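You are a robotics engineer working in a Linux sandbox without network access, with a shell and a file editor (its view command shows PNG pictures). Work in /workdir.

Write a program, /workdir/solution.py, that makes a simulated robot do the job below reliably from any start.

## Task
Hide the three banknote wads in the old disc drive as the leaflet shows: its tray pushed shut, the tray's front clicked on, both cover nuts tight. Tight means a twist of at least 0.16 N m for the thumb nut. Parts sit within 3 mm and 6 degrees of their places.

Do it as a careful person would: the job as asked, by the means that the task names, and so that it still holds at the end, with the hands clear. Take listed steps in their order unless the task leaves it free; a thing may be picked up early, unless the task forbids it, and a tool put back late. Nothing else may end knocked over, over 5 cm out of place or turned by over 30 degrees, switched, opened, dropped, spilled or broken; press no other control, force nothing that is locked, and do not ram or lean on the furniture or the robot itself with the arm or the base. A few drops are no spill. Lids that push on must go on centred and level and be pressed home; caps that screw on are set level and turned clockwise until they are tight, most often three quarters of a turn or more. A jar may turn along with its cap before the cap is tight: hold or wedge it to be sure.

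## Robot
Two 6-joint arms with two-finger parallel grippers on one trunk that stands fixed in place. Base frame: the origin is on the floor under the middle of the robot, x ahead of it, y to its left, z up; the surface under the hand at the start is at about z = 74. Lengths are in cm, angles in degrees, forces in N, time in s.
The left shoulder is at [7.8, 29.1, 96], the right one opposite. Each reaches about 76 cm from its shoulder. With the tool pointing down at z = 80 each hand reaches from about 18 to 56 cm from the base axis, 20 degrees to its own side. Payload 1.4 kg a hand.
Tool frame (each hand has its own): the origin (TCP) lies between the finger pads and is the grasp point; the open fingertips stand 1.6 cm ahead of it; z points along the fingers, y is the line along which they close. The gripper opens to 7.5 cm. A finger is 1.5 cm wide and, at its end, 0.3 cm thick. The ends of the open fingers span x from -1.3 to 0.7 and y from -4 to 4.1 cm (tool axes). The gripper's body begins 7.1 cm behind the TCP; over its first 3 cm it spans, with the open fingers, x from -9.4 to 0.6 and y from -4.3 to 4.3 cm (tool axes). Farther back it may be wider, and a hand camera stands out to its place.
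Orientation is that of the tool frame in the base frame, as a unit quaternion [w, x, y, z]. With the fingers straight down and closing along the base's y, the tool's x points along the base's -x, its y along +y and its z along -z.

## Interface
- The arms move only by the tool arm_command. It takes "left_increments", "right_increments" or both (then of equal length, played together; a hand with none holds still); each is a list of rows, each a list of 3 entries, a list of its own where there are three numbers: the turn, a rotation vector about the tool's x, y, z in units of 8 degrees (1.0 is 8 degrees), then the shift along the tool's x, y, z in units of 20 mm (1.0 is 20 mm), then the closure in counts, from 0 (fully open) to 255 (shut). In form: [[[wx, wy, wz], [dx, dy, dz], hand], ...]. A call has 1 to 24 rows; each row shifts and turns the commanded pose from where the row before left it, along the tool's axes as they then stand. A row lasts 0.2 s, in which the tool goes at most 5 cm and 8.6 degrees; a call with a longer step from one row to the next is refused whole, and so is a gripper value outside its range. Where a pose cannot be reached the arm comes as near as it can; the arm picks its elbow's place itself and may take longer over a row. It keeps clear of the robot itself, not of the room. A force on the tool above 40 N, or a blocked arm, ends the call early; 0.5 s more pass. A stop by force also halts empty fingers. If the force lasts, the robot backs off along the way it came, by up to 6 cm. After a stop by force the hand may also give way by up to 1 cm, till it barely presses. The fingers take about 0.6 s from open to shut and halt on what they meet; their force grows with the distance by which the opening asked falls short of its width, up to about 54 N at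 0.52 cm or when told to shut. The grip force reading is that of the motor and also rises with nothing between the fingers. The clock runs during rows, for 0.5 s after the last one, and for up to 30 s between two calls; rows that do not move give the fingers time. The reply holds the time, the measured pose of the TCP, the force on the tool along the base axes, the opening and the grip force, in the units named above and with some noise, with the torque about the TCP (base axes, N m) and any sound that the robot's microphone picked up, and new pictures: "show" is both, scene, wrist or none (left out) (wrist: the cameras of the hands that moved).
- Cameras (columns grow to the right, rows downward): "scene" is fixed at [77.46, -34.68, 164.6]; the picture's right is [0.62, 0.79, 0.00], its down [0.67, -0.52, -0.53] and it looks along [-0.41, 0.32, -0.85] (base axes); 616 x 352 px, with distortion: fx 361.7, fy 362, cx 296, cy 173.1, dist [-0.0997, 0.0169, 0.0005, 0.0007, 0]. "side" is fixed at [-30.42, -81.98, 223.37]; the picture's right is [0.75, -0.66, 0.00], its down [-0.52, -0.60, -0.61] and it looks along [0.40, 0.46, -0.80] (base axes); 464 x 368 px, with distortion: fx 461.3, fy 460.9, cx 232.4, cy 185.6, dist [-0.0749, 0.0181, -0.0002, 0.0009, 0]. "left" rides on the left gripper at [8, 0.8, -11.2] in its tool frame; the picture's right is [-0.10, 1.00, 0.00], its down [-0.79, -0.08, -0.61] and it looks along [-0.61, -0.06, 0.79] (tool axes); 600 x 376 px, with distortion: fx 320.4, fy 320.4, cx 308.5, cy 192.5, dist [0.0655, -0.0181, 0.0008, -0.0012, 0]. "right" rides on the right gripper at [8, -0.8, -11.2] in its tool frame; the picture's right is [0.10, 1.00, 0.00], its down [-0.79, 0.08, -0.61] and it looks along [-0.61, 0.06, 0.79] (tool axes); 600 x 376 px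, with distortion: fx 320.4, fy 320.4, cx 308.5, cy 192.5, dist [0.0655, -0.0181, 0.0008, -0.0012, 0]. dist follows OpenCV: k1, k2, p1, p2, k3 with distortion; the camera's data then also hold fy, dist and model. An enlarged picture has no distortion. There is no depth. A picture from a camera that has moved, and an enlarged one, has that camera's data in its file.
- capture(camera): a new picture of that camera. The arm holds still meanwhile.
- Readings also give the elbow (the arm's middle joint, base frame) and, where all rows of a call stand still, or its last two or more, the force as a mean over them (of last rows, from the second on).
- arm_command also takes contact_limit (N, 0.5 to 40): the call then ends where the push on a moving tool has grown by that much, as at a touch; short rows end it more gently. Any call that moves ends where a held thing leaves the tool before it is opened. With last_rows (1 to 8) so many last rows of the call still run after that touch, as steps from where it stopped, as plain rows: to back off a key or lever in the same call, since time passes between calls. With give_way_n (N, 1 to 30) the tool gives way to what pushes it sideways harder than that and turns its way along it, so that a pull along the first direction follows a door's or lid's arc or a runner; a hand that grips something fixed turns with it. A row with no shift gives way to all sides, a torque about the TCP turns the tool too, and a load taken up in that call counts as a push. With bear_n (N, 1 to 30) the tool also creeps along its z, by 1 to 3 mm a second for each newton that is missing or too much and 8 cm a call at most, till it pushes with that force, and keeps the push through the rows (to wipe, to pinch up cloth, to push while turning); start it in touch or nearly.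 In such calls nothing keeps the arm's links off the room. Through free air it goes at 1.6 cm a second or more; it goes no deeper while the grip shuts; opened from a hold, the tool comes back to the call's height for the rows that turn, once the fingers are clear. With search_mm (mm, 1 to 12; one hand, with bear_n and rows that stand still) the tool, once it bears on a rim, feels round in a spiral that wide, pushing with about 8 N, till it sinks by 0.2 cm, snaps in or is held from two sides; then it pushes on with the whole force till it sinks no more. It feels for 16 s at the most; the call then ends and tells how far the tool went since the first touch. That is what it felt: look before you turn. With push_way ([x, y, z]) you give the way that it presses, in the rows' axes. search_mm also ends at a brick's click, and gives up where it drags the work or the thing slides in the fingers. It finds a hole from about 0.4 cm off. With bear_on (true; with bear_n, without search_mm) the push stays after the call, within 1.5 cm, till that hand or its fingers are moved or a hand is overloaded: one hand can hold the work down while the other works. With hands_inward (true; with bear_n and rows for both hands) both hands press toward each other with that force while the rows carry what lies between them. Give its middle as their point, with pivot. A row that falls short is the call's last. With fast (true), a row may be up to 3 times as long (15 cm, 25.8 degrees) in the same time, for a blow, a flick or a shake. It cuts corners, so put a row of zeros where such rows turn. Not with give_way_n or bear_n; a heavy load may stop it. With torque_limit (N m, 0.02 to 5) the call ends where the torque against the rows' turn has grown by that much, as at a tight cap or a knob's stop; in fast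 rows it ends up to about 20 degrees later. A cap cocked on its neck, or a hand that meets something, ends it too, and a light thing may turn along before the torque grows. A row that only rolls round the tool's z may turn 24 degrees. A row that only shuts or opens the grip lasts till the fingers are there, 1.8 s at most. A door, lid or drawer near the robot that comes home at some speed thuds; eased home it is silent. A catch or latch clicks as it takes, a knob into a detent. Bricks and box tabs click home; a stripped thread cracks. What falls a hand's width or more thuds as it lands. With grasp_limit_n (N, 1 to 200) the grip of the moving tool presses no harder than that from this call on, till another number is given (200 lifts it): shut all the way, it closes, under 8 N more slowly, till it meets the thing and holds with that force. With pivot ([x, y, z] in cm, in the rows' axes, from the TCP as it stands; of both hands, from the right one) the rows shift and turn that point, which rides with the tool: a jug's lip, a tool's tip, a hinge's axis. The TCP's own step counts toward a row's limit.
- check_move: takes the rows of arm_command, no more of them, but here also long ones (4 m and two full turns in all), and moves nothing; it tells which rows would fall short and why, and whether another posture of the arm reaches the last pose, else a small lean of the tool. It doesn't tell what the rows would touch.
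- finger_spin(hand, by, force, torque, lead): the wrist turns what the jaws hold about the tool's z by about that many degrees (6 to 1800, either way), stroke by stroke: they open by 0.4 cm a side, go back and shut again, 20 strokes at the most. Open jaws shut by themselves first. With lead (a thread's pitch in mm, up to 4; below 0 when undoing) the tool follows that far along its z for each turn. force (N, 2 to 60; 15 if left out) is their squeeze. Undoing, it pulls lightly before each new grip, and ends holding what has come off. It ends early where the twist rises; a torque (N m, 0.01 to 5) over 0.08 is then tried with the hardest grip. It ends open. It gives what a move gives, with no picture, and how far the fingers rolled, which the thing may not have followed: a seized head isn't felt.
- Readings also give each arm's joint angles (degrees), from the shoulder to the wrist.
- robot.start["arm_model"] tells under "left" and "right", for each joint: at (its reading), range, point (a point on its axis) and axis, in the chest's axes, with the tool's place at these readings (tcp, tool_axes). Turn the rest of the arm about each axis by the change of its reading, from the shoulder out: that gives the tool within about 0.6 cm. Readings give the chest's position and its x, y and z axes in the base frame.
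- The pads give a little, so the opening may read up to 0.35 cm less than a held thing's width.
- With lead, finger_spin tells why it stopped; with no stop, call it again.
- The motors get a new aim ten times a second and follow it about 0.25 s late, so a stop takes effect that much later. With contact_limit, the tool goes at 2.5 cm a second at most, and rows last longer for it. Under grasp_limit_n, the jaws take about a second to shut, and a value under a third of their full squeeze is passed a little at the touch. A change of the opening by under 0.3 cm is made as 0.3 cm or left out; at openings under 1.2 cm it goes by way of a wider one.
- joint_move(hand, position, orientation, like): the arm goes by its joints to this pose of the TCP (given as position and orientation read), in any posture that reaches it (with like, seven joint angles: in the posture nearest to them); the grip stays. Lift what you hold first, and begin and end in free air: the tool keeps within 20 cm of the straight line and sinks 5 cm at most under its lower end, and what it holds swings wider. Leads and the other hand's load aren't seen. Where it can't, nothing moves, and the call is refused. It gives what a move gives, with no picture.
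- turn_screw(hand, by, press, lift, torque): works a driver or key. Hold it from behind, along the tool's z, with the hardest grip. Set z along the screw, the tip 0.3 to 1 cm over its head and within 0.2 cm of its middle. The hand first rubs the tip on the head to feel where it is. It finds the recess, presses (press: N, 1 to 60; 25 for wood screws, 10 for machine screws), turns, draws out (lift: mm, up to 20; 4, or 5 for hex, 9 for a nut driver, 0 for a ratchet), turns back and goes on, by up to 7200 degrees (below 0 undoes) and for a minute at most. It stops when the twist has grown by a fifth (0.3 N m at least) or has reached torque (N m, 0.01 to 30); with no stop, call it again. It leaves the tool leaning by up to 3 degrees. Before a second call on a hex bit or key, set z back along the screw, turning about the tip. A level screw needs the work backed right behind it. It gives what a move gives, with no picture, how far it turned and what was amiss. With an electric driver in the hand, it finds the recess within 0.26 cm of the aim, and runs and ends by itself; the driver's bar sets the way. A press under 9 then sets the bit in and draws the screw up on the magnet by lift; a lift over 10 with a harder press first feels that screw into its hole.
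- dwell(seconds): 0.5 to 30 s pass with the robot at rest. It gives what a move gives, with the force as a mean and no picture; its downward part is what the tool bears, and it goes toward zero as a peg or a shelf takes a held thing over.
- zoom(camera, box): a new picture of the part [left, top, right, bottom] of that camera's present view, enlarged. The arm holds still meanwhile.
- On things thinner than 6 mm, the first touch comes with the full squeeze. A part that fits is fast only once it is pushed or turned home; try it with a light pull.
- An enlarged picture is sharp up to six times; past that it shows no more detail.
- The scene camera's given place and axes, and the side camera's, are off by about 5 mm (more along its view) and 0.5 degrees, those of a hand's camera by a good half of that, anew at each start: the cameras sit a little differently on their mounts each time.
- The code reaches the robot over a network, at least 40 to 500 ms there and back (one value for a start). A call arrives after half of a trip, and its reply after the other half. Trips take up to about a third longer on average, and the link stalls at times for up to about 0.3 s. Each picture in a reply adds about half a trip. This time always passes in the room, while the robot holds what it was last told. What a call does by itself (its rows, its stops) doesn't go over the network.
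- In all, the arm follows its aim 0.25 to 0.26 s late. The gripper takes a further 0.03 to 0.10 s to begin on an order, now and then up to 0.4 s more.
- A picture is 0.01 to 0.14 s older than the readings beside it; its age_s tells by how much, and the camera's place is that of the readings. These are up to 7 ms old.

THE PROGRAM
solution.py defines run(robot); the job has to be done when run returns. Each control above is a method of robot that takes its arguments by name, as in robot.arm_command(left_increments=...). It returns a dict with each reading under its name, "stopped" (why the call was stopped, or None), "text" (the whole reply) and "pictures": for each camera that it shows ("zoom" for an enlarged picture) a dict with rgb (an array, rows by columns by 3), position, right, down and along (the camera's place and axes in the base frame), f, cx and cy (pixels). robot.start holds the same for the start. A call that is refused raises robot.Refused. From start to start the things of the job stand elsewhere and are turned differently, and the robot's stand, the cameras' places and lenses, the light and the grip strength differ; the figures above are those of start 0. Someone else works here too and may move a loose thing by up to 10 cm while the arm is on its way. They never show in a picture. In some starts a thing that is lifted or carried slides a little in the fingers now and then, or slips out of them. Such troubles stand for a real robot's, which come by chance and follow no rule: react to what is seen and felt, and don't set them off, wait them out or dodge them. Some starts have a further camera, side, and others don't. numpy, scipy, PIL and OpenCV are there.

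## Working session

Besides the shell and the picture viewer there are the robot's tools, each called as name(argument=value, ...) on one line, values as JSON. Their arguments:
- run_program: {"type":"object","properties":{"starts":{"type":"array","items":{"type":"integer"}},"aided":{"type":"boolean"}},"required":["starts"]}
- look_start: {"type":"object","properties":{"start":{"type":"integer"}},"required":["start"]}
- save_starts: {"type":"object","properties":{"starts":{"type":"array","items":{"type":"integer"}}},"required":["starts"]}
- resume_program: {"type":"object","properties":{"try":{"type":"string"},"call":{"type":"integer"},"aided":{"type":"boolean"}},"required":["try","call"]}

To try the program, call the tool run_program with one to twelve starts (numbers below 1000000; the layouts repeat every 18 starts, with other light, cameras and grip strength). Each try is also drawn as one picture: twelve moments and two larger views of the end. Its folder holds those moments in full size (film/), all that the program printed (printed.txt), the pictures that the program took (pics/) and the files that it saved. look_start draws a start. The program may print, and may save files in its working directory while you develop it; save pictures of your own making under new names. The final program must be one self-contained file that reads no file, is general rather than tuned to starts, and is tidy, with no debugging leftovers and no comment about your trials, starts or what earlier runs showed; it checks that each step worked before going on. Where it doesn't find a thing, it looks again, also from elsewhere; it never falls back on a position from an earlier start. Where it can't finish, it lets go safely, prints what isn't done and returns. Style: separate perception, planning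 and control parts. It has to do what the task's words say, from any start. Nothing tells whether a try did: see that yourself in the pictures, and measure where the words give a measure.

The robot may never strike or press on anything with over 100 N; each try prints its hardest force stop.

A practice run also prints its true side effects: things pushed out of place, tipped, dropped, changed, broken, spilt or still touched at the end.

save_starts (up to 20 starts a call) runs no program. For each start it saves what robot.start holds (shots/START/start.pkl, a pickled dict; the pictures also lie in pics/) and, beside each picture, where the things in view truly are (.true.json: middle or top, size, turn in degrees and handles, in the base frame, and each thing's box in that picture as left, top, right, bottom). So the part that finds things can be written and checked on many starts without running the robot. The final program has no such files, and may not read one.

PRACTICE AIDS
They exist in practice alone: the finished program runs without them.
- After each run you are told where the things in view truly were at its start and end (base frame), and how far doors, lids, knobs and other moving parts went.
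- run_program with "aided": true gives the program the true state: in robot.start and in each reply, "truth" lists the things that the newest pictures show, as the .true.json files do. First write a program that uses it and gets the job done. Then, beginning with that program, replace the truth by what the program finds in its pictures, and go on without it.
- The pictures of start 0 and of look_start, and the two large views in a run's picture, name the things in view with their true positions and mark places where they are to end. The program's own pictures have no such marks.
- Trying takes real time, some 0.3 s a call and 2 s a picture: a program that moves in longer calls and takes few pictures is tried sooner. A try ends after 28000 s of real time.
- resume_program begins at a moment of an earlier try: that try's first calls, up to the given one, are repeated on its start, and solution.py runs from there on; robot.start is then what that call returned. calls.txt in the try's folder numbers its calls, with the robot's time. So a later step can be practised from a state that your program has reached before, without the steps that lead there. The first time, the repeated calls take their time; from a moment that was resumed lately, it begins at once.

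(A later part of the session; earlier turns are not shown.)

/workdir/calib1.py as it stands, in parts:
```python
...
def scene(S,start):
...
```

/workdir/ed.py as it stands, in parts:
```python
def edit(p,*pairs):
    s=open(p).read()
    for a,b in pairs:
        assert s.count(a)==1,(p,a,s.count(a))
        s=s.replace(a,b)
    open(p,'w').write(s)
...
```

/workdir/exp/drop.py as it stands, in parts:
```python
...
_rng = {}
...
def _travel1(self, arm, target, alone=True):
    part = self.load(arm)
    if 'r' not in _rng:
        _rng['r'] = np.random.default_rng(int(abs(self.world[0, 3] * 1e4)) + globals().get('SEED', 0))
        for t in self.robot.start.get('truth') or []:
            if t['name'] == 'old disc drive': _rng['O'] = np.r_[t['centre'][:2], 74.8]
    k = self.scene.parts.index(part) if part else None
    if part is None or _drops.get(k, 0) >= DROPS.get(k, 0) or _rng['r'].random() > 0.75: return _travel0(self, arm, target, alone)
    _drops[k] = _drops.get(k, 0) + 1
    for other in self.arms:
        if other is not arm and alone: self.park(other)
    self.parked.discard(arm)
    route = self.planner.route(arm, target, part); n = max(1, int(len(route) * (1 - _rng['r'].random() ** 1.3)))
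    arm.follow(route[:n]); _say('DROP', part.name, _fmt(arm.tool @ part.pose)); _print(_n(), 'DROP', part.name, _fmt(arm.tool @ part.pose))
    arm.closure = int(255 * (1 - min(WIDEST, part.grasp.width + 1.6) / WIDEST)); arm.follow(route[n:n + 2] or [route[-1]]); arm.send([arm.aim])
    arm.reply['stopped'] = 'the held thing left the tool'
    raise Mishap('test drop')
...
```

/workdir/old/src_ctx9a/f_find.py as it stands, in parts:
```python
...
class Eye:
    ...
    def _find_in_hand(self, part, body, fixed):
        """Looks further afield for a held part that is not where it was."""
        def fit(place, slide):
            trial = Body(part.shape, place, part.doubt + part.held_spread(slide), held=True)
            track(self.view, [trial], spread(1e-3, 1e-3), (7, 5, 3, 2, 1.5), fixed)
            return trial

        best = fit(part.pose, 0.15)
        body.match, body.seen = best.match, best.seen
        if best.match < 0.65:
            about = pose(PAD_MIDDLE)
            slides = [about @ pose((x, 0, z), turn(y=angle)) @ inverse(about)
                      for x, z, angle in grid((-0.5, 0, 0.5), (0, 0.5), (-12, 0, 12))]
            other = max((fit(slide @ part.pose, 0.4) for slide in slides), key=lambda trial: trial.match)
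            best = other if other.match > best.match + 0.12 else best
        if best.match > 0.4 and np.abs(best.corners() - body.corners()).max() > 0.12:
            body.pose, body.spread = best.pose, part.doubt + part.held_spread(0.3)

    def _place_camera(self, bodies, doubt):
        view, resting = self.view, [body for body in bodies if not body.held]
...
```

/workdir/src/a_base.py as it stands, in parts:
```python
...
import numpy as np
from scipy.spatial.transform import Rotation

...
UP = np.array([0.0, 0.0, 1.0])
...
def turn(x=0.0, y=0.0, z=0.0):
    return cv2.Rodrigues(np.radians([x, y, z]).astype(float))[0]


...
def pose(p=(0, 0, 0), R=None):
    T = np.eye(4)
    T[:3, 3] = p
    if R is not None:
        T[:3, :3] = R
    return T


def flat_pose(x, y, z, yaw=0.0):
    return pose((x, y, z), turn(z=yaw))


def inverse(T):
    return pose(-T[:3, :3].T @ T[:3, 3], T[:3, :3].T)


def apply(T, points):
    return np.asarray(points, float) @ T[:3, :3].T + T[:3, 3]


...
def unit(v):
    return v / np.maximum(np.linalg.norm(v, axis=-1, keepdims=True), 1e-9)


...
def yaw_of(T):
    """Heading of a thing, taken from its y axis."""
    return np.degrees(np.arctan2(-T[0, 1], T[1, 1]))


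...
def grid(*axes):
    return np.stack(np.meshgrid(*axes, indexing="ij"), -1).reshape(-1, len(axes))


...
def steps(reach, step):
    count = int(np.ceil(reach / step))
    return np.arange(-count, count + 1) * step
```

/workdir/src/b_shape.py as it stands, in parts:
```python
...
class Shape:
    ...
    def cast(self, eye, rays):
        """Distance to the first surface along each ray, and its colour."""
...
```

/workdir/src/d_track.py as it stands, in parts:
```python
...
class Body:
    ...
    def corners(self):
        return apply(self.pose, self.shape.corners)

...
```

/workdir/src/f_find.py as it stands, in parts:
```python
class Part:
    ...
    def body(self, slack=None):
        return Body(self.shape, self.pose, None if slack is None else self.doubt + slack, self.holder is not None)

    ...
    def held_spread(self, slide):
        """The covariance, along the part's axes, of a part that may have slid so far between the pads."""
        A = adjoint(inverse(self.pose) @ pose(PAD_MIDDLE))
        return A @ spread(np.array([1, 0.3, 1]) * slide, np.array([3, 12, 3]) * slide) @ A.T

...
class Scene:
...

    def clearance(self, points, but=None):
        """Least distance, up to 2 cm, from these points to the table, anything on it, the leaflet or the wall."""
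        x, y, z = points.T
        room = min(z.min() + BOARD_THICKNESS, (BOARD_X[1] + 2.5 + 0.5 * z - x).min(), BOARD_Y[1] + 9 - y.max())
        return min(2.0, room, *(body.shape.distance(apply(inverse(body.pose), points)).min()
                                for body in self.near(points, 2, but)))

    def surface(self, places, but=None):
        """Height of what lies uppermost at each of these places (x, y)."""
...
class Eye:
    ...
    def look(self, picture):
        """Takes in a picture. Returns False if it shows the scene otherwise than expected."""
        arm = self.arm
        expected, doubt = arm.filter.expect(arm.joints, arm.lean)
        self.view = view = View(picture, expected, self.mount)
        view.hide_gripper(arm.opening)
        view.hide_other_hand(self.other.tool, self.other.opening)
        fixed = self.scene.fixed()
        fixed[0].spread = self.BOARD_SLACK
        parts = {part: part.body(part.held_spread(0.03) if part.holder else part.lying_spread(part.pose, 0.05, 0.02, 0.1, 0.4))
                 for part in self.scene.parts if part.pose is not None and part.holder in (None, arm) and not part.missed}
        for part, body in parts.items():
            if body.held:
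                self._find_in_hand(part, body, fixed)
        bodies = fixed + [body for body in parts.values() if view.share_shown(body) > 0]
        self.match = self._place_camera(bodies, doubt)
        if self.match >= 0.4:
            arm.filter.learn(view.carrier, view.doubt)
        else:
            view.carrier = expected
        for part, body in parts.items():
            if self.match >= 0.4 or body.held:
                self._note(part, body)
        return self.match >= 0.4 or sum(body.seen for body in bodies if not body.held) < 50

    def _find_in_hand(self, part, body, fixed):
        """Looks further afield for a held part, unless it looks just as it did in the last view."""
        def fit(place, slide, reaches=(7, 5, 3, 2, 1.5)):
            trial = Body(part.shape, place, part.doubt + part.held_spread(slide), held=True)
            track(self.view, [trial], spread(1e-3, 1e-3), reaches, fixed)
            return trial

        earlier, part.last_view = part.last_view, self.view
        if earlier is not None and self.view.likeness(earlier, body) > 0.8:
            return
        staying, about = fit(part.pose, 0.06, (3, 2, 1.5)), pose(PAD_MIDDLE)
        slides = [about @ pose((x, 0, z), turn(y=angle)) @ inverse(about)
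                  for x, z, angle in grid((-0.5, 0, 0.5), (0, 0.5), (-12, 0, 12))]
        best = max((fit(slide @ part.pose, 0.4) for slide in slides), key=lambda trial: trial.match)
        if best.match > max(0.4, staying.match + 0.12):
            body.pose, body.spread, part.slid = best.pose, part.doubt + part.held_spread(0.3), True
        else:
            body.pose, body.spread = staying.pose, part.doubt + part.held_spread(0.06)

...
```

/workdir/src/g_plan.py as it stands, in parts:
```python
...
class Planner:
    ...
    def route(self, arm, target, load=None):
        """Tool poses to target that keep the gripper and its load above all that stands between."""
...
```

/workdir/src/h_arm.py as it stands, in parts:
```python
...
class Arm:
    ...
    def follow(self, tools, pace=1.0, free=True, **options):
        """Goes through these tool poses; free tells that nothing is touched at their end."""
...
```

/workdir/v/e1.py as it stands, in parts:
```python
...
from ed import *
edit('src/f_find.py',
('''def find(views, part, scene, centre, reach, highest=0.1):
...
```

```bash
cd /workdir && awk '$1+0>=470 && $1+0<=600' runs/032_start42/log.txt | cut -c1-260
```

```text
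 476          lower [-14.99 -5.24 2.36 y-90.0 t179.7] 0 0.50 -> 0.09 (7) [ 0.04  0.1  -0.09 -0.09 -0.1  -0.1 ]
 476          release tray front
 480          look left 0.69 [-0.07 -0.07 -0.02 -0.1   0.1  -0.18] wad:0.77/15 front:0.58/76[-15.10 -5.05 0.71 y0.4 t0.7] nut:0.47/6 nut:0.67/15
 480        is_upright tray front
 480        is_upright  -> True (0) 
 480        transfer tray front -> (<right p10 h90 w1.21> [0.00 -10.66 3.44 y-90.0 t0.0] True) (0) 
 480        pick tray front <right p10 h90 w1.21>
 484          look right 0.72 [ 0.04 -0.13  0.   -0.2  -0.08 -0.19] card:0.60/14 wad:0.71/48 front:0.61/66[-15.08 -5.02 0.76 y0.2 t0.4]
 486          look right 0.77 [-0.09  0.03 -0.04 -0.01  0.11  0.19] wad:0.85/30 front:0.80/50[-15.08 -5.01 0.78 y0.1 t0.3]
 488          settle [-15.07 -5.20 4.21 y90.1 t170.1] 0.15 -> None (1) [ 0.02  0.02  0.07  0.38 -0.28  0.1 ]
 490          look right 0.71 [ 0.1  -0.08  0.02 -0.07 -0.14 -0.15] wad:0.87/18 front:0.74/55[-15.08 -5.00 0.80 y0.1 t0.3]
 491          settle [-15.07 -5.19 2.42 y90.1 t170.0] 0.09 2.00 -> None (1) [-0.    0.    0.01  0.16  0.15 -0.  ]
 492          shut 25 -> None (1) (1.13, 21.1)
 494          look right 0.79 [-0.01 -0.02 -0.01 -0.05  0.02  0.01] card:0.03/1 wad:0.86/35 front*:0.77/44[-15.18 -4.83 3.09 y-0.2 t1.7]
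 494        pick  -> True (14) 
 494      fetch  -> [0.00 -10.66 3.44 y-90.0 t0.0] (83) 
 494      insert tray front [0.00 -10.66 3.79 y-90.0 t0.0] 0.15
 494        line_up tray front [0.00 -10.66 3.79 y-90.0 t0.0] [[ 0.   -0.4   2.3 ] [ 0.   -0.25  0.8 ] [ 0.    0.    0.75]]
 496          look right 0.74 [-0.02  0.02  0.07  0.1   0.    0.15] card:0.46/9 wad:0.75/99 front*:0.75/31[-0.12 -11.10 7.29 y-89.9 t0.2]
 498          settle [-0.21 -11.07 7.68 y0.5 t170.8] 0.15 7.18 3 -> None (2) [-0.01 -0.09 -0.1   0.28 -0.33 -0.12]
 499          look right 0.74 [ 0.06 -0.1   0.01 -0.04 -0.07 -0.12] card:0.45/7 wad:0.77/100 front*:0.77/31[0.05 -11.05 6.18 y-89.9 t0.5]
 501          settle [-0.21 -10.92 6.18 y0.5 t170.8] 0.15 7.18 3 -> None (2) [ 0.1   0.01  0.07  0.34 -0.48 -0.01]
 502          look right 0.76 [ 0.03 -0.12 -0.02 -0.12 -0.01 -0.09] card:0.58/4 wad:0.85/100 front*:0.75/35[-0.05 -10.98 4.42 y-90.1 t0.6]
 502  regroup 
 504    look right 0.76 [ 0.02  0.03  0.02  0.09 -0.05  0.01] card:0.61/11 wad:0.77/99 front*:0.83/30[-0.01 -10.97 9.15 y-90.1 t0.7] cover:0.34/1
 504  click_on tray front
 504    set_on_pins tray front
 504      fetch tray front
 504        place_aside tray front -> [-15.00 -5.00 0.76 y-0.0 t0.0] (0) 
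 504        set_down tray front [-15.00 -5.00 0.76 y-0.0 t0.0]
 506          look right 0.79 [-0.03 -0.06 -0.05 -0.16  0.06  0.04] card:0.00/1 wad:0.92/28 front*:0.79/44[-15.14 -5.05 2.68 y0.3 t0.5]
 508          settle [-14.99 -5.18 3.37 y90.5 t171.8] 0.15 7.18 3 -> None (2) [-0.06  0.   -0.07 -0.01  0.24  0.02]
 515          lower [-14.99 -5.18 2.02 y90.5 t171.8] 0 0.50 -> 0.49 (7) [-0.01 -0.07 -0.49 -0.04 -0.29 -0.08]
 515          release tray front
 519          look right 0.78 [-0.04  0.07  0.02  0.04  0.    0.19] card:0.51/19 wad:0.92/31 front:0.83/49[-14.97 -4.96 0.70 y0.1 t0.7]
 519        is_upright tray front
 519        is_upright  -> True (0) 
 519        transfer tray front -> (<right p10 h90 w1.21> [0.00 -10.66 3.44 y-90.0 t0.0] True) (0) 
 519        pick tray front <right p10 h90 w1.21>
 522          look right 0.74 [ 0.01 -0.05 -0.02 -0.11 -0.01 -0.08] card:0.60/14 wad:0.76/55 front:0.80/44[-14.97 -4.96 0.70 y0.2 t0.7]
 524          look right 0.77 [-0.    0.05  0.02  0.06 -0.06  0.14] wad:0.91/25 front:0.81/51[-14.98 -4.95 0.71 y0.1 t0.8]
 526          settle [-14.96 -5.16 4.13 y90.2 t169.3] 0.15 -> None (1) [ 0.08 -0.06 -0.   -0.17  0.12 -0.09]
 528          look right 0.71 [ 0.06 -0.16 -0.04 -0.19  0.04 -0.21] wad:0.84/19 front:0.76/57[-14.99 -4.94 0.72 y0.1 t0.8]
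 530          settle [-14.98 -5.14 2.34 y90.1 t169.4] 0.09 2.00 -> None (2) [-0.   -0.06 -0.02 -0.03  0.14 -0.15]
 531          shut 25 -> None (1) (1.11, 24.0)
 533          look right 0.79 [ 0.07  0.03  0.05  0.08 -0.16 -0.05] card:0.02/1 wad:0.85/36 front*:0.78/42[-14.94 -4.88 3.29 y0.0 t1.1]
 533        pick  -> True (14) 
 533      fetch  -> [0.00 -10.66 3.44 y-90.0 t0.0] (29) 
 533      insert tray front [0.00 -10.66 3.79 y-90.0 t0.0] 0.15
 533        line_up tray front [0.00 -10.66 3.79 y-90.0 t0.0] [[ 0.   -0.4   2.3 ] [ 0.   -0.25  0.8 ] [ 0.    0.    0.75]]
 535          look right 0.75 [ 0.01 -0.    0.01  0.04 -0.02  0.08] card:0.49/9 wad:0.77/99 front*:0.87/40[-0.17 -10.97 7.00 y-89.9 t0.6]
 535  regroup 
 537    look right 0.75 [ 0.   -0.01  0.01 -0.   -0.01  0.03] card:0.65/12 wad:0.76/99 front*:0.86/40[-0.25 -11.03 9.29 y-89.9 t0.6] cover:0.32/2
 537  click_on tray front
 537    set_on_pins tray front
 537      fetch tray front
 537        place_aside tray front -> [-15.00 -5.00 0.76 y-0.0 t0.0] (0) 
 537        set_down tray front [-15.00 -5.00 0.76 y-0.0 t0.0]
 539          look right 0.79 [-0.03 -0.05 -0.01 -0.13  0.02  0.13] card:0.02/1 wad:0.91/25 front*:0.79/44[-15.10 -4.91 2.55 y0.5 t0.6]
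 540          settle [-15.00 -5.12 3.39 y90.4 t170.6] 0.15 7.18 3 -> None (1) [ 0.08  0.05 -0.16  0.41 -0.37 -0.08]
 548          lower [-15.00 -5.12 2.04 y90.4 t170.6] 0 0.50 -> 0.60 (8) [-0.08 -0.06 -0.6  -0.09 -0.21  0.08]
 548          release tray front
 552          look right 0.78 [-0.06  0.05 -0.    0.04  0.06  0.12] card:0.56/19 wad:0.85/39 front:0.83/48[-14.91 -4.97 0.80 y-0.0 t0.5]
 552        is_upright tray front
 552        is_upright  -> True (0) 
 552        transfer tray front -> (<right p10 h90 w1.21> [0.00 -10.66 3.44 y-90.0 t0.0] True) (0) 
 552        pick tray front <right p10 h90 w1.21>
 555          look right 0.74 [-0.   -0.    0.   -0.01 -0.03 -0.02] card:0.60/14 wad:0.74/59 front:0.81/47[-14.91 -4.96 0.80 y0.0 t0.5]
 557          look right 0.77 [ 0.02 -0.03 -0.01 -0.03 -0.03 -0.01] wad:0.92/28 front:0.81/54[-14.93 -4.95 0.80 y-0.0 t0.5]
 558          settle [-14.93 -5.16 4.22 y90.0 t169.5] 0.15 -> None (0) [-0.07  0.11 -0.04  0.02  0.02  0.04]
 560          look right 0.74 [ 0.04 -0.06 -0.01 -0.06 -0.03 -0.09] wad:0.88/21 front:0.75/58[-14.93 -4.94 0.79 y-0.0 t0.5]
 560          settle [-14.92 -5.15 2.41 y90.0 t169.5] 0.09 2.00 -> None (0) [ 0.    0.08 -0.18  0.11  0.18 -0.01]
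 561          shut 25 -> None (1) (1.11, 25.4)
 563          look right 0.78 [-0.02  0.01 -0.01  0.01  0.03  0.01] card:0.02/1 wad:0.87/39 front*:0.76/44[-14.83 -4.87 3.17 y-0.3 t0.6]
 563        pick  -> True (11) 
 563      fetch  -> [0.00 -10.66 3.44 y-90.0 t0.0] (26) 
 563      insert tray front [0.00 -10.66 3.79 y-90.0 t0.0] 0.15
 563        line_up tray front [0.00 -10.66 3.79 y-90.0 t0.0] [[ 0.   -0.4   2.3 ] [ 0.   -0.25  0.8 ] [ 0.    0.    0.75]]
 565          look right 0.74 [-0.01  0.02 -0.01 -0.01 -0.    0.19] card:0.47/9 wad:0.77/99 front*:0.86/39[0.20 -11.03 7.32 y-90.5 t0.6]
 565  regroup 
 567    look right 0.75 [ 0.01  0.03  0.03  0.11 -0.03 -0.  ] card:0.50/11 wad:0.77/99 front*:0.86/40[0.08 -11.11 8.79 y-90.5 t0.3] cover:0.21/1
 567  click_on tray front
 567    set_on_pins tray front
 567      fetch tray front
 567        place_aside tray front -> [-15.00 -5.00 0.76 y-0.0 t0.0] (0) 
 567        set_down tray front [-15.00 -5.00 0.76 y-0.0 t0.0]
 569          look right 0.79 [ 0.03 -0.1  -0.03 -0.18 -0.02 -0.04] card:0.07/1 wad:0.88/33 front*:0.81/44[-15.09 -4.87 2.71 y0.2 t0.6]
 570          settle [-14.97 -5.37 3.56 y90.5 t170.7] 0.15 7.18 3 -> None (1) [-0.04  0.02 -0.27 -0.08 -0.03  0.12]
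 578          lower [-14.97 -5.37 2.21 y90.5 t170.7] 0 0.50 -> 0.50 (8) [-0.12 -0.03 -0.5  -0.01  0.07  0.12]
 578          release tray front
 582          look right 0.78 [-0.03  0.05  0.01  0.04  0.01  0.14] card:0.68/19 wad:0.83/43 front:0.81/51[-15.02 -5.03 0.72 y-0.4 t0.5]
 582        is_upright tray front
 582        is_upright  -> True (0) 
 582        transfer tray front -> (<right p10 h90 w1.21> [0.00 -10.66 3.44 y-90.0 t0.0] True) (0) 
 582        pick tray front <right p10 h90 w1.21>
 585          look right 0.74 [-0.05  0.06  0.01  0.09  0.06  0.11] card:0.58/14 wad:0.77/58 front:0.84/46[-15.01 -5.04 0.71 y-0.4 t0.6]
 587          look right 0.77 [ 0.01 -0.03 -0.02 -0.06 -0.01  0.01] wad:0.89/35 front:0.83/51[-15.03 -5.03 0.71 y-0.5 t0.6]
 588          settle [-15.03 -5.24 4.14 y89.5 t169.4] 0.15 -> None (0) [ 0.1   0.09 -0.07  0.36 -0.16 -0.13]
 590          look right 0.73 [ 0.03 -0.02  0.02 -0.01 -0.06  0.01] wad:0.88/19 front:0.75/54[-15.02 -5.03 0.72 y-0.5 t0.6]
 591          settle [-15.03 -5.23 2.34 y89.5 t169.4] 0.09 2.00 -> None (1) [-0.05 -0.07 -0.03 -0.3   0.33 -0.17]
 592          shut 25 -> None (1) (1.13, 21.4)
 594          look right 0.79 [-0.02 -0.01 -0.   -0.01  0.03 -0.  ] card:0.00/1 wad:0.87/38 front*:0.78/42[-14.93 -4.97 3.11 y-0.7 t0.8]
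 594        pick  -> True (12) 
 594      fetch  -> [0.00 -10.66 3.44 y-90.0 t0.0] (27) 
 594      insert tray front [0.00 -10.66 3.79 y-90.0 t0.0] 0.15
 594        line_up tray front [0.00 -10.66 3.79 y-90.0 t0.0] [[ 0.   -0.4   2.3 ] [ 0.   -0.25  0.8 ] [ 0.    0.    0.75]]
 596          look right 0.75 [ 0.   -0.    0.02  0.08  0.01  0.13] card:0.55/9 wad:0.76/99 front*:0.80/29[-0.02 -11.02 7.28 y-90.1 t0.0]
 599          settle [-0.15 -11.08 7.74 y0.3 t169.8] 0.15 7.18 3 -> None (3) [-0.05  0.01  0.06  0.06  0.06  0.1 ]
 600          look right 0.76 [ 0.02  0.02  0.01  0.04 -0.06  0.03] card:0.39/7 wad:0.78/100 front*:0.84/39[0.02 -11.11 5.98 y-90.2 t0.2]
```

```bash
cd /workdir && cat t_gain.py; grep -l "slid" runs/0[23]*/log.txt; grep -c "" runs/032_start4*/printed.txt; grep -h "Starting over" runs/03[012]*/printed.txt | sed 's/^[0-9]* //' | sort | uniq -c | sort -rn
```

```text
# replays held looks: stay-put match against the best jump
from dev import *
import sys
P=make_parts()
for run in sys.argv[1:]:
    R=pickle.load(open(f'runs/{run}/rec.pkl','rb'));last={}
    print('==',run);line_=''
    for L in R['log']:
        if L['k']<0: continue
        held=[n for n in L['notes'] if n[2]]
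        if not held: last.pop(L['arm'],None); continue
        i,T,h,m,s=held[0];part=P[i]
        v=View(R['calls'][L['k']][2]['pictures'][L['arm']],L['carrier'],L['mount']);v.hide_gripper(L['opening'])
        S=Scene([]);S.tray_out=L['tray'];fixed=S.fixed()
        if not(L['arm'] in last and last[L['arm']][0]==i):
            if line_: print(line_)
            line_=f"{part.name[:9]:9}";part.pose=T
        def fit(place,slide,reaches):
            trial=Body(part.shape,place,spread(0.03,0.3)+part.held_spread(slide),held=True)
            track(v,[trial],spread(1e-3,1e-3),reaches,fixed);return trial
        stay=fit(part.pose,0.03,(2,1.5,1.5))
        about=pose(PAD_MIDDLE)
        slides=[about@pose((x,0,z),turn(y=a))@inverse(about) for x,z,a in grid((-0.5,0,0.5),(0,0.5),(-12,0,12))]
        best=max((fit(s_@part.pose,0.4,(7,5,3,2,1.5)) for s_ in slides),key=lambda t:t.match)
        d=abs(best.corners()-stay.corners()).max()
        line_+=f" {L['n']}:{stay.match:.2f}{best.match-stay.match:+.2f}/{d:.1f}"
        if best.match>stay.match+0.12 and d>0.1: part.pose=best.pose;line_+='!!'
        last[L['arm']]=(i,)
    print(line_)
runs/032_start42/log.txt
runs/032_start42/printed.txt:39
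runs/032_start43/printed.txt:20
runs/032_start44/printed.txt:30
runs/032_start45/printed.txt:24
     30 Starting over: test drop
     25 Starting over: the drive is not seen where it should be
      8 Starting over: the tray front is not seen where it was
      7 Starting over: the hand does not get where it should be
      3 Starting over: the tray front has slid in the fingers
      1 Starting over: stopped in row 8 (right hand): the held thing left the tool; the commanded pose is now the measured one
      1 Starting over: stopped in row 8 (right hand): the force on the tool passed its limit at 45 N (the readings are from after the stop); the commanded pose is now the measured one
      1 Starting over: stopped in row 7 (left hand): the held thing left the tool; the commanded pose is now the measured one
      1 Starting over: stopped in row 4 (right hand): the held thing left the tool; the commanded pose is now the measured one
      1 Starting over: stopped in row 11 (right hand): the held thing left the tool; the commanded pose is now the measured one
      1 Starting over: stopped in row 1 (left hand): the held thing left the tool; the commanded pose is now the measured one
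```

```bash
cd /workdir && export OMP_NUM_THREADS=1; (timeout 500 python3 t_gain.py 032_start42 030_start49 031_start41 | grep -E "==|tray fro" > v/g1.txt &  timeout 500 python3 t_gain.py 032_start43 032_start45 031_start39 | grep -E "==|tray fro" > v/g2.txt; wait); cat v/g1.txt v/g2.txt; grep -h -B3 -A3 "45 N" runs/03*/log.txt | cut -c1-220 | head -40
```

```text
== 032_start42
tray fron 316:0.82+0.09/0.5
tray fron 385:0.90+0.01/0.2 388:0.92+0.00/0.1
tray fron 405:0.65+0.00/0.4
tray fron 446:0.87+0.00/0.2 448:0.88+0.03/1.9
tray fron 464:0.68+0.04/0.6 467:0.71+0.08/0.4
tray fron 494:0.77+0.01/0.8 496:0.75+0.05/0.3 499:0.76+0.05/0.0 502:0.42+0.34/0.8!! 504:0.76+0.04/0.3 506:0.79+0.02/0.8
tray fron 533:0.78+0.06/0.4 535:0.42+0.46/0.2!! 537:0.85+0.00/0.1 539:0.70+0.14/0.8!!
tray fron 563:0.72+0.10/0.5 565:0.83+0.03/0.0 567:0.81+0.04/0.0 569:0.72+0.12/0.6
tray fron 594:0.78+0.06/0.4 596:0.80+0.06/0.2 600:0.80+0.06/0.2 604:0.76+0.09/0.3 606:0.74+0.11/0.0
== 030_start49
== 031_start41
tray fron 323:0.75+0.04/0.4
tray fron 350:0.76+0.01/0.1 353:0.79+0.05/0.4
tray fron 380:0.83+0.00/0.0 383:0.83+0.01/0.1 386:0.84+0.02/0.3 389:0.81+0.02/0.3 390:0.82+0.02/0.3 401:0.74+0.10/0.5 408:0.75+0.08/0.5 424:0.73+0.10/0.5 425:0.73+0.09/0.5 427:0.73+0.08/0.5
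== 032_start43
tray fron 295:0.93+0.00/0.3
tray fron 325:0.90+0.04/0.4 328:0.78+0.14/0.7!!
tray fron 344:0.82+0.03/0.3
tray fron 378:0.92+0.00/0.0
tray fron 396:0.74+0.02/0.5 398:0.71+0.10/0.1 401:0.63+0.17/0.1!! 404:0.78+0.04/0.3 407:0.84+0.03/0.0 411:0.86+0.01/0.0 413:0.83+0.03/0.1
== 032_start45
tray fron 318:0.72+0.01/0.0 320:0.75+0.01/0.0
tray fron 348:0.77+0.06/0.5 350:0.80+0.03/0.0 352:0.81+0.03/1.2 354:0.83+0.04/0.0 356:0.78+0.04/0.0 358:0.78+0.03/0.0 363:0.77+0.04/0.0
== 031_start39
tray fron 214:0.73+0.14/0.4!! 217:0.85+0.02/0.1 219:0.85+0.04/0.2 222:0.85+0.03/0.2 224:0.86+0.03/0.2 231:0.85+0.04/0.2
 376    insert slim wad [0.00 -3.12 3.05 y-0.0 t0.0] 0.17
 376      line_up slim wad [0.00 -3.12 3.05 y-0.0 t0.0] [[0.  0.  2. ] [0.  0.  0.6]]
 378        look right 0.71 [ 0.05 -0.33 -0.04 -0.18  0.18 -0.52] card:0.68/33 wad*:0.69/73[-1.60 -4.56 4.59 y-0.7 t1.7] cover:0.58/9
 380          STOPPED stopped in row 8 (right hand): the force on the tool passed its limit at 45 N (the readings are from after the stop); the commanded pose is now the measured one
Starting over: stopped in row 8 (right hand): the force on the tool passed its limit at 45 N (the readings are from after the stop); the commanded pose is now the measured one
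 380  regroup 
 382    look right 0.74 [ 0.08 -0.14 -0.   -0.08 -0.06 -0.21] card:0.74/39 wad*:0.73/73[-3.05 -5.24 7.81 y0.0 t4.0] cover:0.79/15
===== 5 slim wad into the tray call 382 cpu 81
```

```bash
cd /workdir && cp -r src old/src_ctx10a && cat ed.py && python3 - <<'E'
from ed import *
edit('src/f_find.py',
("""            body.pose, body.spread, part.slid = best.pose, part.doubt + part.held_spread(0.3), True
""","""            body.pose, body.spread = best.pose, part.doubt + part.held_spread(0.3)
            part.slid |= abs(best.corners() - part.body().corners()).max() > 0.45
"""))
E
cat t_plan.py; export OMP_NUM_THREADS=1; (timeout 550 python3 t_plan.py 5 6 7 8 9 > v/g1.txt & timeout 550 python3 t_plan.py 11 14 15 16 17 > v/g2.txt; wait); cat v/g1.txt v/g2.txt | cut -c1-250
```

```text
def edit(p,*pairs):
    s=open(p).read()
    for a,b in pairs:
        assert s.count(a)==1,(p,a,s.count(a))
        s=s.replace(a,b)
    open(p,'w').write(s)
def cut(p,a,b,new):
    s=open(p).read();assert s.count(a)==1,(p,a,s.count(a));i=s.index(a);j=s.index(b,i+1) if b else len(s)
    open(p,'w').write(s[:i]+new+s[j:])
from dev import *
class R: pass
for s in map(int,sys.argv[1:]):
    st=start(s);T=truth(s);O=np.r_[[x for x in T if x['name']=='old disc drive'][0]['centre'][:2],74.8]
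    r=R();r.start=st;arms=[Arm(r,h,pose(O)) for h in ('left','right')];S=Scene(make_parts());P=Planner(arms,S)
    names=['green','green','card','slim','front','cover','nut','nut'];used=[]
    dflt={'card':(4,-33.5),'cover':(2,25.15),'nut':(-14,-19.5),'slim':(-11,-33),'green':(-12.7,30.5)}
    for p,n in zip(S.parts,names):
        c=sorted([t for t in T if n in t['name'] and t not in used],key=lambda t:t['centre'][1])
        if c: t=c[0];used.append(t);xy=np.array(t['centre'][:2])-O[:2];yaw=t['yaw']+90
        else: xy=dflt[n];yaw=0;t={}
        p.pose=flat_pose(*xy,.68 if n in('card','slim') else 0,yaw)
        if n=='front': p.pose=flat_pose(*xy,0,yaw-90)@FACE_UP if t.get('tilt',0)>45 else flat_pose(-14.15,0,.76,180)
        if n in('card','slim'): S.stands.append(p.stand())
    o=[];t=time.time()
    for p,n in zip(S.parts,names):
        if n=='slim':S.tray_out=0
        x=n
        if n=='front':
            m=p.pose[:3,3];place=flat_pose(0,0,0,yaw_of(p.pose));across=place[:3,0]*-np.sign(place[0,0])
            x+=' views '+''.join((lambda a:a.name[0] if a else '-')(P.viewpoint(p.body().corners(),m+unit(across*side+UP)*22)[0]) for side in (.7,-.7,1.1,-.3))
        if n=='front' and p.rest_at(p.pose) is not UPRIGHT:
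            t1=time.time();g,g2,place=P.turn_over(p)
            if g is None:x+=' NOROLL';p.pose=flat_pose(-14.15,0,.76,180)
            else:
                x+=f"\n   over {time.time()-t1:.1f}s {g.arm.name[0]}{g.pitch:+d} y{g.frame[1,3]} {g.arm.filter.joints(p.pose@g.tool).round()} {g.arm.filter.joints(place@g.tool).round()} -> {g2.pitch:+d} {g2.arm.filter.joints(place@g2.tool).round()} @{place[:3,3]+O} z{(place@g.tool)[:3,2]} {(place@g2.tool)[:3,2]}"
                p.grasp=g2;p.pose=inverse(g2.tool);gl=P.goal_in_hand(p);st=P.place_aside(p);p.grasp=None;p.pose=st
                x+=f" direct={gl is not None} aside({st[0,3]:.0f},{st[1,3]:.0f},{yaw_of(st):.0f})\n  "
        for k in range(3):
            g,place,final=P.transfer(p)
            if g is None: x+=' NONE';p.pose=p.goal;break
            el=[g.arm.filter.joints(Q@g.tool)[2] for Q in (p.pose,place)]
            x+=f" {g.arm.name[0]}{g.pitch:+d}h{yaw_of(place@g.tool):.0f}e{el[0]:.0f}/{el[1]:.0f}"
            p.pose=place
            if final:break
            x+=f"@({place[0,3]:.0f},{place[1,3]:.0f})"
        if n=='nut':g,h,sp=P.stroke(p);x+=f' S{g.arm.name[0]}{g.pitch:+d}h{h}/{sp}'
        o.append(x)
    v=''.join((lambda a:a.name[0] if a else '-')(P.viewpoint(grid((x-6,x+6),(y-18,y+18),[0]),(x,y,0)+unit(np.array([-.4,0,1]))*36,[a])[0]) for x in (-12,2) for a,y in zip(arms,(19,-22)))
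    print(s,O[:2],round(time.time()-t),v,' | '.join(o),flush=True)
5 [53.3 -7. ] 8 lrlr green l+0h30e101/81@(-11,15) r+15h-0e53/63 | green l+35h-0e142/57 | card r+20h-0e66/64 | slim r+15h-0e112/58 | front views rrlr r+0h-90e87/90@(-5,-21) r+10h-0e90/60 | cover l+0h90e56/93@(-7,23) r+35h90e45/65 | nut r+20h60e122/60 
6 [48.3  3. ] 6 lrlr green l+20h-0e139/61 | green l+10h-0e131/62 | card r+20h30e89/61 | slim r+15h-0e129/53 | front views lrlr
   over 2.6s r+10 y-5.3 [49. 57. 67. 46. 92.  9.] [ 70.   9. 131.   2.  86. -82.] -> +0 [ 23.  31. 105.  54.  39. -12.] @[28.  6. 87.] z[ 0.15  0.61 -0.78] [-0.39 -0.68 -0.62] direct=False aside(-15,13,-0)
   r+20h-0e57/82 | cover l+15h-90e82/58 | nut l+20h-0e56/104 Sl+0h80/150 | nut l+15h-0e62/58 Sl+20h50/140
7 [43.3 -2. ] 5 lrlr green l+20h-90e139/61 | green l+5h-0e135/60 | card r+0h-30e76/65 | slim r+0h-0e124/62 | front views lrlr
   over 2.1s l+10 y5.3 [50. 46. 89. 39. 98. 53.] [ 64.   6. 134.   5.  74. -99.] -> +0 [ 21.  20. 121.  32.  38.   9.] @[28. -6. 87.] z[-0.01 -0.63 -0.78] [-0.2   0.76 -0.62] direct=False aside(-7,-21,180)
   r+0h-0e126/77 | cover l+10h-90e97/57 | nut r+10h60e140/59 Sl+0h70/150 | nut l+15h-0e61/70 Sl+10h50/150
8 [48.3 -7. ] 3 lrlr green r+20h-0e49/91 | green l+25h-0e140/59 | card r+5h-60e61/65 | slim r+5h-0e113/60 | front views lrll r+0h90e100/111@(-7,-21) r+0h-0e112/63 | cover l+30h-90e82/48 | nut r+5h150e130/62 Sl+5h70/150 | nut r+30h60e132/57 Sl+30h20/1
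9 [48.3 -2. ] 3 lrlr green l+25h-0e139/50 | green l+15h-0e134/57 | card r+0h-60e59/52 | slim r+10h-0e122/59 | front views lrll r+0h-90e88/112@(-7,-21) r+5h-0e109/65 | cover l+25h-90e82/57 | nut r+20h60e133/64 Sl+0h70/150 | nut l+20h-0e61/58 Sl+25h30/
11 [ 43.3 -12. ] 3 lrlr green r+0h-0e61/84 | green r-10h-90e55/101 | card r+0h-30e64/84 | slim r+0h-0e116/81 | front views rrrr r-10h-0e140/72 | cover l+30h-90e98/55 | nut r+0h30e138/72 Sr+0h150/150 | nut r+15h60e141/62 Sr+15h110/150
14 [53.3  3. ] 6 lrlr green l+0h90e96/114@(-13,17) l+30h-0e116/59 | green l+20h-0e126/60 | card r+30h30e85/63 | slim r+25h-0e128/51 | front views lllr
   over 2.8s l+0 y-5.3 [ 47.  57.  68.  54.  90. -50.] [21. 39. 83. 53. 52.  8.] -> +0 [  49.   13.  138.  -20.   70. -107.] @[34.  6. 87.] z[-0.16 -0.59 -0.79] [ 0.2   0.76 -0.62] direct=False aside(-15,-3,-0)
   r+20h-0e94/63 | cover l-20h90e53/59 | nut r+35h60e120/60 Sl+5h80/150 | nut l+25h-0e70/56 Sl+35h30/100
15 [48.3  3. ] 3 lrlr green l+20h-90e141/55 | green l-5h90e117/76 | card r+20h30e89/61 | slim r+15h-0e129/53 | front views lllr l+30h-0e118/52 | cover l+15h-90e82/58 | nut l+20h-0e55/103 Sl+0h80/150 | nut l+15h-0e65/58 Sl+20h50/140
16 [53.3 -2. ] 4 lrlr green l+0h30e97/89@(-11,15) r+25h-0e56/72 | green l+25h-0e132/55 | card r+20h30e66/53 | slim r+20h-0e121/56 | front views lrlr r+0h90e74/92@(-7,-21) r+15h-0e93/63 | cover l-20h90e56/54 | nut r+25h60e125/55 Sl+10h40/150 | nut l+3
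17 [53.3 -7. ] 7 lrlr green r+25h90e48/63 | green l+35h-0e141/57 | card r+20h-0e66/64 | slim r+15h-0e112/58 | front views rrlr r+0h-90e87/97@(-7,-21) r+10h-0e97/60 | cover l+0h90e56/93@(-7,23) r+35h90e45/65 | nut r+20h60e133/60 Sl+20h30/130 | nut r+4
```

```bash
cd /workdir && python3 - <<'E'
from ed import *
edit('src/f_find.py',
("""        return self.match >= 0.4 or sum(body.seen for body in bodies if not body.held) < 50
""","""        may_be_hidden = any(part.missed and part.radius > 9 for part in self.scene.parts)
        return self.match >= 0.4 or may_be_hidden or sum(body.seen for body in bodies if not body.held) < 50
"""),
("""    def clearance(self, points, but=None):""",
'''    def settled(self, part, place):
        """The pose in which a part comes to lie if it is let down from this level one: it may lean on things."""
        box = apply(pose(R=flat_pose(0, 0, 0, -yaw_of(place))[:3, :3] @ place[:3, :3]), part.shape.corners)
        spots = apply(flat_pose(*place[:3, 3], yaw_of(place)), grid(*(steps(r - 0.3, 0.25) for r in box.max(0)[:2]), [0]))
        eye = place[:3, 3] - UP * 2000
        rays = unit(spots - eye)
        underside = eye[2] + rays[:, 2] * part.shape.cast(apply(inverse(place), eye), rays @ place[:3, :3])[0]
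        lifts = np.c_[spots[:, :2] - place[:2, 3], self.surface(spots[:, :2], part) - underside]
        planes = ConvexHull(np.vstack([lifts[np.isfinite(underside)], -50 * UP])).equations
        *normal, offset = min(planes[planes[:, 2] > 0.05], key=lambda plane: -plane[3] / plane[2])
        tilt = unit(np.cross(UP, normal)) * np.degrees(np.arccos(min(1.0, normal[2])))
        return pose(place[:3, 3] - UP * offset / normal[2], turn(*tilt) @ place[:3, :3])

    def clearance(self, points, but=None):"""'''[:-3]))
edit('src/a_base.py',("from scipy.spatial.transform","from scipy.spatial import ConvexHull\nfrom scipy.spatial.transform"))
edit('exp/drop.py',
("or _rng['r'].random() > 0.75: return","or ('FRACS' not in globals() and _rng['r'].random() > 0.75): return"),
("    arm.follow(route[:n]);","    if 'FRACS' in globals(): n = max(1, int(len(route) * FRACS.pop(0)))\n    arm.follow(route[:n]);"))
E
grep -n "clearance(self" -A3 src/f_find.py; grep -n "DROP\|TRUTH" runs/032_start4[25]/log.txt | grep cover | cut -c1-200; grep -n "=====" runs/032_start42/log.txt runs/032_start45/log.txt runs/032_start44/log.txt
```

```text
96:    def clearance(self, points, but=None):
97-        """Least distance, up to 2 cm, from these points to the table, anything on it, the leaflet or the wall."""
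98-        x, y, z = points.T
99-        room = min(z.min() + BOARD_THICKNESS, (BOARD_X[1] + 2.5 + 0.5 * z - x).min(), BOARD_Y[1] + 9 - y.max())
runs/032_start42/log.txt:550: 665        DROP cover [-2.89 5.09 6.39 y-0.2 t1.2]
runs/032_start42/log.txt:560: 674        TRUTH drive cover [-2.9  5.2  5.1] yaw 0.0 tilt 4
runs/032_start42/log.txt:573: 682        TRUTH drive cover [-2.9  5.2  5.1] yaw 0.0 tilt 4
runs/032_start42/log.txt:586: 690        TRUTH drive cover [-2.9  5.2  5.1] yaw 0.0 tilt 4
runs/032_start42/log.txt:599: 698        TRUTH drive cover [-2.9  5.2  5.1] yaw 0.0 tilt 4
runs/032_start42/log.txt:612: 706        TRUTH drive cover [-2.9  5.2  5.1] yaw 0.0 tilt 4
runs/032_start42/log.txt:625: 714        TRUTH drive cover [-2.9  5.2  5.1] yaw 0.0 tilt 4
runs/032_start42/log.txt:638: 722        TRUTH drive cover [-2.9  5.2  5.1] yaw 0.0 tilt 4
runs/032_start42/log.txt:651: 730        TRUTH drive cover [-2.9  5.2  5.1] yaw 0.0 tilt 4
runs/032_start45/log.txt:332: 416        DROP cover [-6.44 0.21 7.80 y-0.2 t0.8]
runs/032_start45/log.txt:342: 424        TRUTH drive cover [-9.1  0.5  3.8] yaw 2.0 tilt 20
runs/032_start45/log.txt:355: 432        TRUTH drive cover [-9.1  0.5  3.8] yaw 2.0 tilt 20
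runs/032_start45/log.txt:368: 440        TRUTH drive cover [-9.1  0.5  3.8] yaw 2.0 tilt 20
runs/032_start45/log.txt:381: 448        TRUTH drive cover [-9.1  0.5  3.8] yaw 2.0 tilt 20
runs/032_start45/log.txt:394: 456        TRUTH drive cover [-9.1  0.5  3.8] yaw 2.0 tilt 20
runs/032_start45/log.txt:407: 464        TRUTH drive cover [-9.1  0.5  3.8] yaw 2.0 tilt 20
runs/032_start45/log.txt:420: 472        TRUTH drive cover [-9.1  0.5  3.8] yaw 2.0 tilt 20
runs/032_start45/log.txt:433: 480        TRUTH drive cover [-9.1  0.5  3.8] yaw 2.0 tilt 20
runs/032_start42/log.txt:3:===== 0 finding the parts call 0 cpu 5
runs/032_start42/log.txt:19:===== 1 first thick wad into its pocket call 4 cpu 67
runs/032_start42/log.txt:44:===== 2 second thick wad into its pocket call 49 cpu 69
runs/032_start42/log.txt:64:===== 2 second thick wad into its pocket call 68 cpu 70
runs/032_start42/log.txt:98:===== 3 circuit card onto its posts call 115 cpu 73
runs/032_start42/log.txt:118:===== 3 circuit card onto its posts call 145 cpu 74
runs/032_start42/log.txt:153:===== 4 tray pushed shut call 192 cpu 78
runs/032_start42/log.txt:160:===== 5 slim wad into the tray call 235 cpu 79
runs/032_start42/log.txt:180:===== 5 slim wad into the tray call 253 cpu 80
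runs/032_start42/log.txt:215:===== 6 tray front clicked on call 294 cpu 83
runs/032_start42/log.txt:243:===== 6 tray front clicked on call 323 cpu 89
runs/032_start42/log.txt:345:===== 6 tray front clicked on call 411 cpu 140
runs/032_start42/log.txt:431:===== 6 tray front clicked on call 504 cpu 171
runs/032_start42/log.txt:461:===== 6 tray front clicked on call 537 cpu 173
runs/032_start42/log.txt:491:===== 6 tray front clicked on call 567 cpu 176
runs/032_start42/log.txt:534:===== 7 cover on call 650 cpu 179
runs/032_start42/log.txt:554:===== 7 cover on call 670 cpu 180
runs/032_start42/log.txt:567:===== 7 cover on call 680 cpu 186
runs/032_start42/log.txt:580:===== 7 cover on call 688 cpu 192
runs/032_start42/log.txt:593:===== 7 cover on call 696 cpu 199
runs/032_start42/log.txt:606:===== 7 cover on call 704 cpu 205
runs/032_start42/log.txt:619:===== 7 cover on call 712 cpu 212
runs/032_start42/log.txt:632:===== 7 cover on call 720 cpu 219
runs/032_start42/log.txt:645:===== 7 cover on call 728 cpu 226
runs/032_start42/log.txt:659:===== 8 first nut tight call 736 cpu 233
runs/032_start42/log.txt:666:===== 9 second nut tight call 736 cpu 249
runs/032_start42/log.txt:686:===== 9 second nut tight call 758 cpu 250
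runs/032_start42/log.txt:713:===== 9 second nut tight call 781 cpu 253
runs/032_start42/log.txt:726:===== 9 second nut tight call 790 cpu 258
runs/032_start42/log.txt:739:===== 9 second nut tight call 799 cpu 264
runs/032_start42/log.txt:752:===== 9 second nut tight call 808 cpu 270
runs/032_start42/log.txt:765:===== 9 second nut tight call 817 cpu 275
runs/032_start42/log.txt:778:===== 9 second nut tight call 826 cpu 281
runs/032_start42/log.txt:791:===== 9 second nut tight call 835 cpu 287
runs/032_start45/log.txt:3:===== 0 finding the parts call 0 cpu 4
runs/032_start45/log.txt:19:===== 1 first thick wad into its pocket call 4 cpu 69
runs/032_start45/log.txt:39:===== 1 first thick wad into its pocket call 25 cpu 71
runs/032_start45/log.txt:76:===== 2 second thick wad into its pocket call 96 cpu 74
runs/032_start45/log.txt:96:===== 2 second thick wad into its pocket call 115 cpu 75
runs/032_start45/log.txt:138:===== 3 circuit card onto its posts call 139 cpu 96
runs/032_start45/log.txt:158:===== 3 circuit card onto its posts call 158 cpu 97
runs/032_start45/log.txt:191:===== 4 tray pushed shut call 199 cpu 99
runs/032_start45/log.txt:198:===== 5 slim wad into the tray call 243 cpu 100
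runs/032_start45/log.txt:218:===== 5 slim wad into the tray call 260 cpu 101
runs/032_start45/log.txt:251:===== 6 tray front clicked on call 300 cpu 103
runs/032_start45/log.txt:316:===== 7 cover on call 402 cpu 109
runs/032_start45/log.txt:336:===== 7 cover on call 421 cpu 111
runs/032_start45/log.txt:349:===== 7 cover on call 430 cpu 116
runs/032_start45/log.txt:362:===== 7 cover on call 438 cpu 121
runs/032_start45/log.txt:375:===== 7 cover on call 446 cpu 126
runs/032_start45/log.txt:388:===== 7 cover on call 454 cpu 131
runs/032_start45/log.txt:401:===== 7 cover on call 462 cpu 136
runs/032_start45/log.txt:414:===== 7 cover on call 470 cpu 141
runs/032_start45/log.txt:427:===== 7 cover on call 478 cpu 146
runs/032_start45/log.txt:441:===== 8 first nut tight call 486 cpu 151
runs/032_start45/log.txt:448:===== 9 second nut tight call 486 cpu 166
runs/032_start44/log.txt:3:===== 0 finding the parts call 0 cpu 5
runs/032_start44/log.txt:19:===== 1 first thick wad into its pocket call 4 cpu 64
runs/032_start44/log.txt:39:===== 1 first thick wad into its pocket call 22 cpu 65
runs/032_start44/log.txt:73:===== 2 second thick wad into its pocket call 59 cpu 68
runs/032_start44/log.txt:93:===== 2 second thick wad into its pocket call 78 cpu 69
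runs/032_start44/log.txt:154:===== 3 circuit card onto its posts call 182 cpu 78
runs/032_start44/log.txt:174:===== 3 circuit card onto its posts call 200 cpu 78
runs/032_start44/log.txt:209:===== 4 tray pushed shut call 252 cpu 81
runs/032_start44/log.txt:216:===== 5 slim wad into the tray call 294 cpu 82
runs/032_start44/log.txt:236:===== 5 slim wad into the tray call 312 cpu 82
runs/032_start44/log.txt:273:===== 6 tray front clicked on call 356 cpu 86
runs/032_start44/log.txt:324:===== 6 tray front clicked on call 398 cpu 99
runs/032_start44/log.txt:376:===== 6 tray front clicked on call 425 cpu 167
runs/032_start44/log.txt:428:===== 6 tray front clicked on call 451 cpu 238
runs/032_start44/log.txt:480:===== 6 tray front clicked on call 477 cpu 309
runs/032_start44/log.txt:532:===== 6 tray front clicked on call 503 cpu 382
runs/032_start44/log.txt:584:===== 6 tray front clicked on call 529 cpu 450
runs/032_start44/log.txt:636:===== 6 tray front clicked on call 555 cpu 517
runs/032_start44/log.txt:688:===== 6 tray front clicked on call 581 cpu 584
runs/032_start44/log.txt:741:===== 7 cover on call 607 cpu 642
runs/032_start44/log.txt:842:===== 7 cover on call 921 cpu 651
runs/032_start44/log.txt:884:===== 8 first nut tight call 1009 cpu 656
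runs/032_start44/log.txt:904:===== 8 first nut tight call 1029 cpu 657
runs/032_start44/log.txt:931:===== 8 first nut tight call 1050 cpu 659
runs/032_start44/log.txt:967:===== 9 second nut tight call 1110 cpu 661
runs/032_start44/log.txt:987:===== 9 second nut tight call 1128 cpu 663
runs/032_start44/log.txt:1018:===== 9 second nut tight call 1156 cpu 666
```

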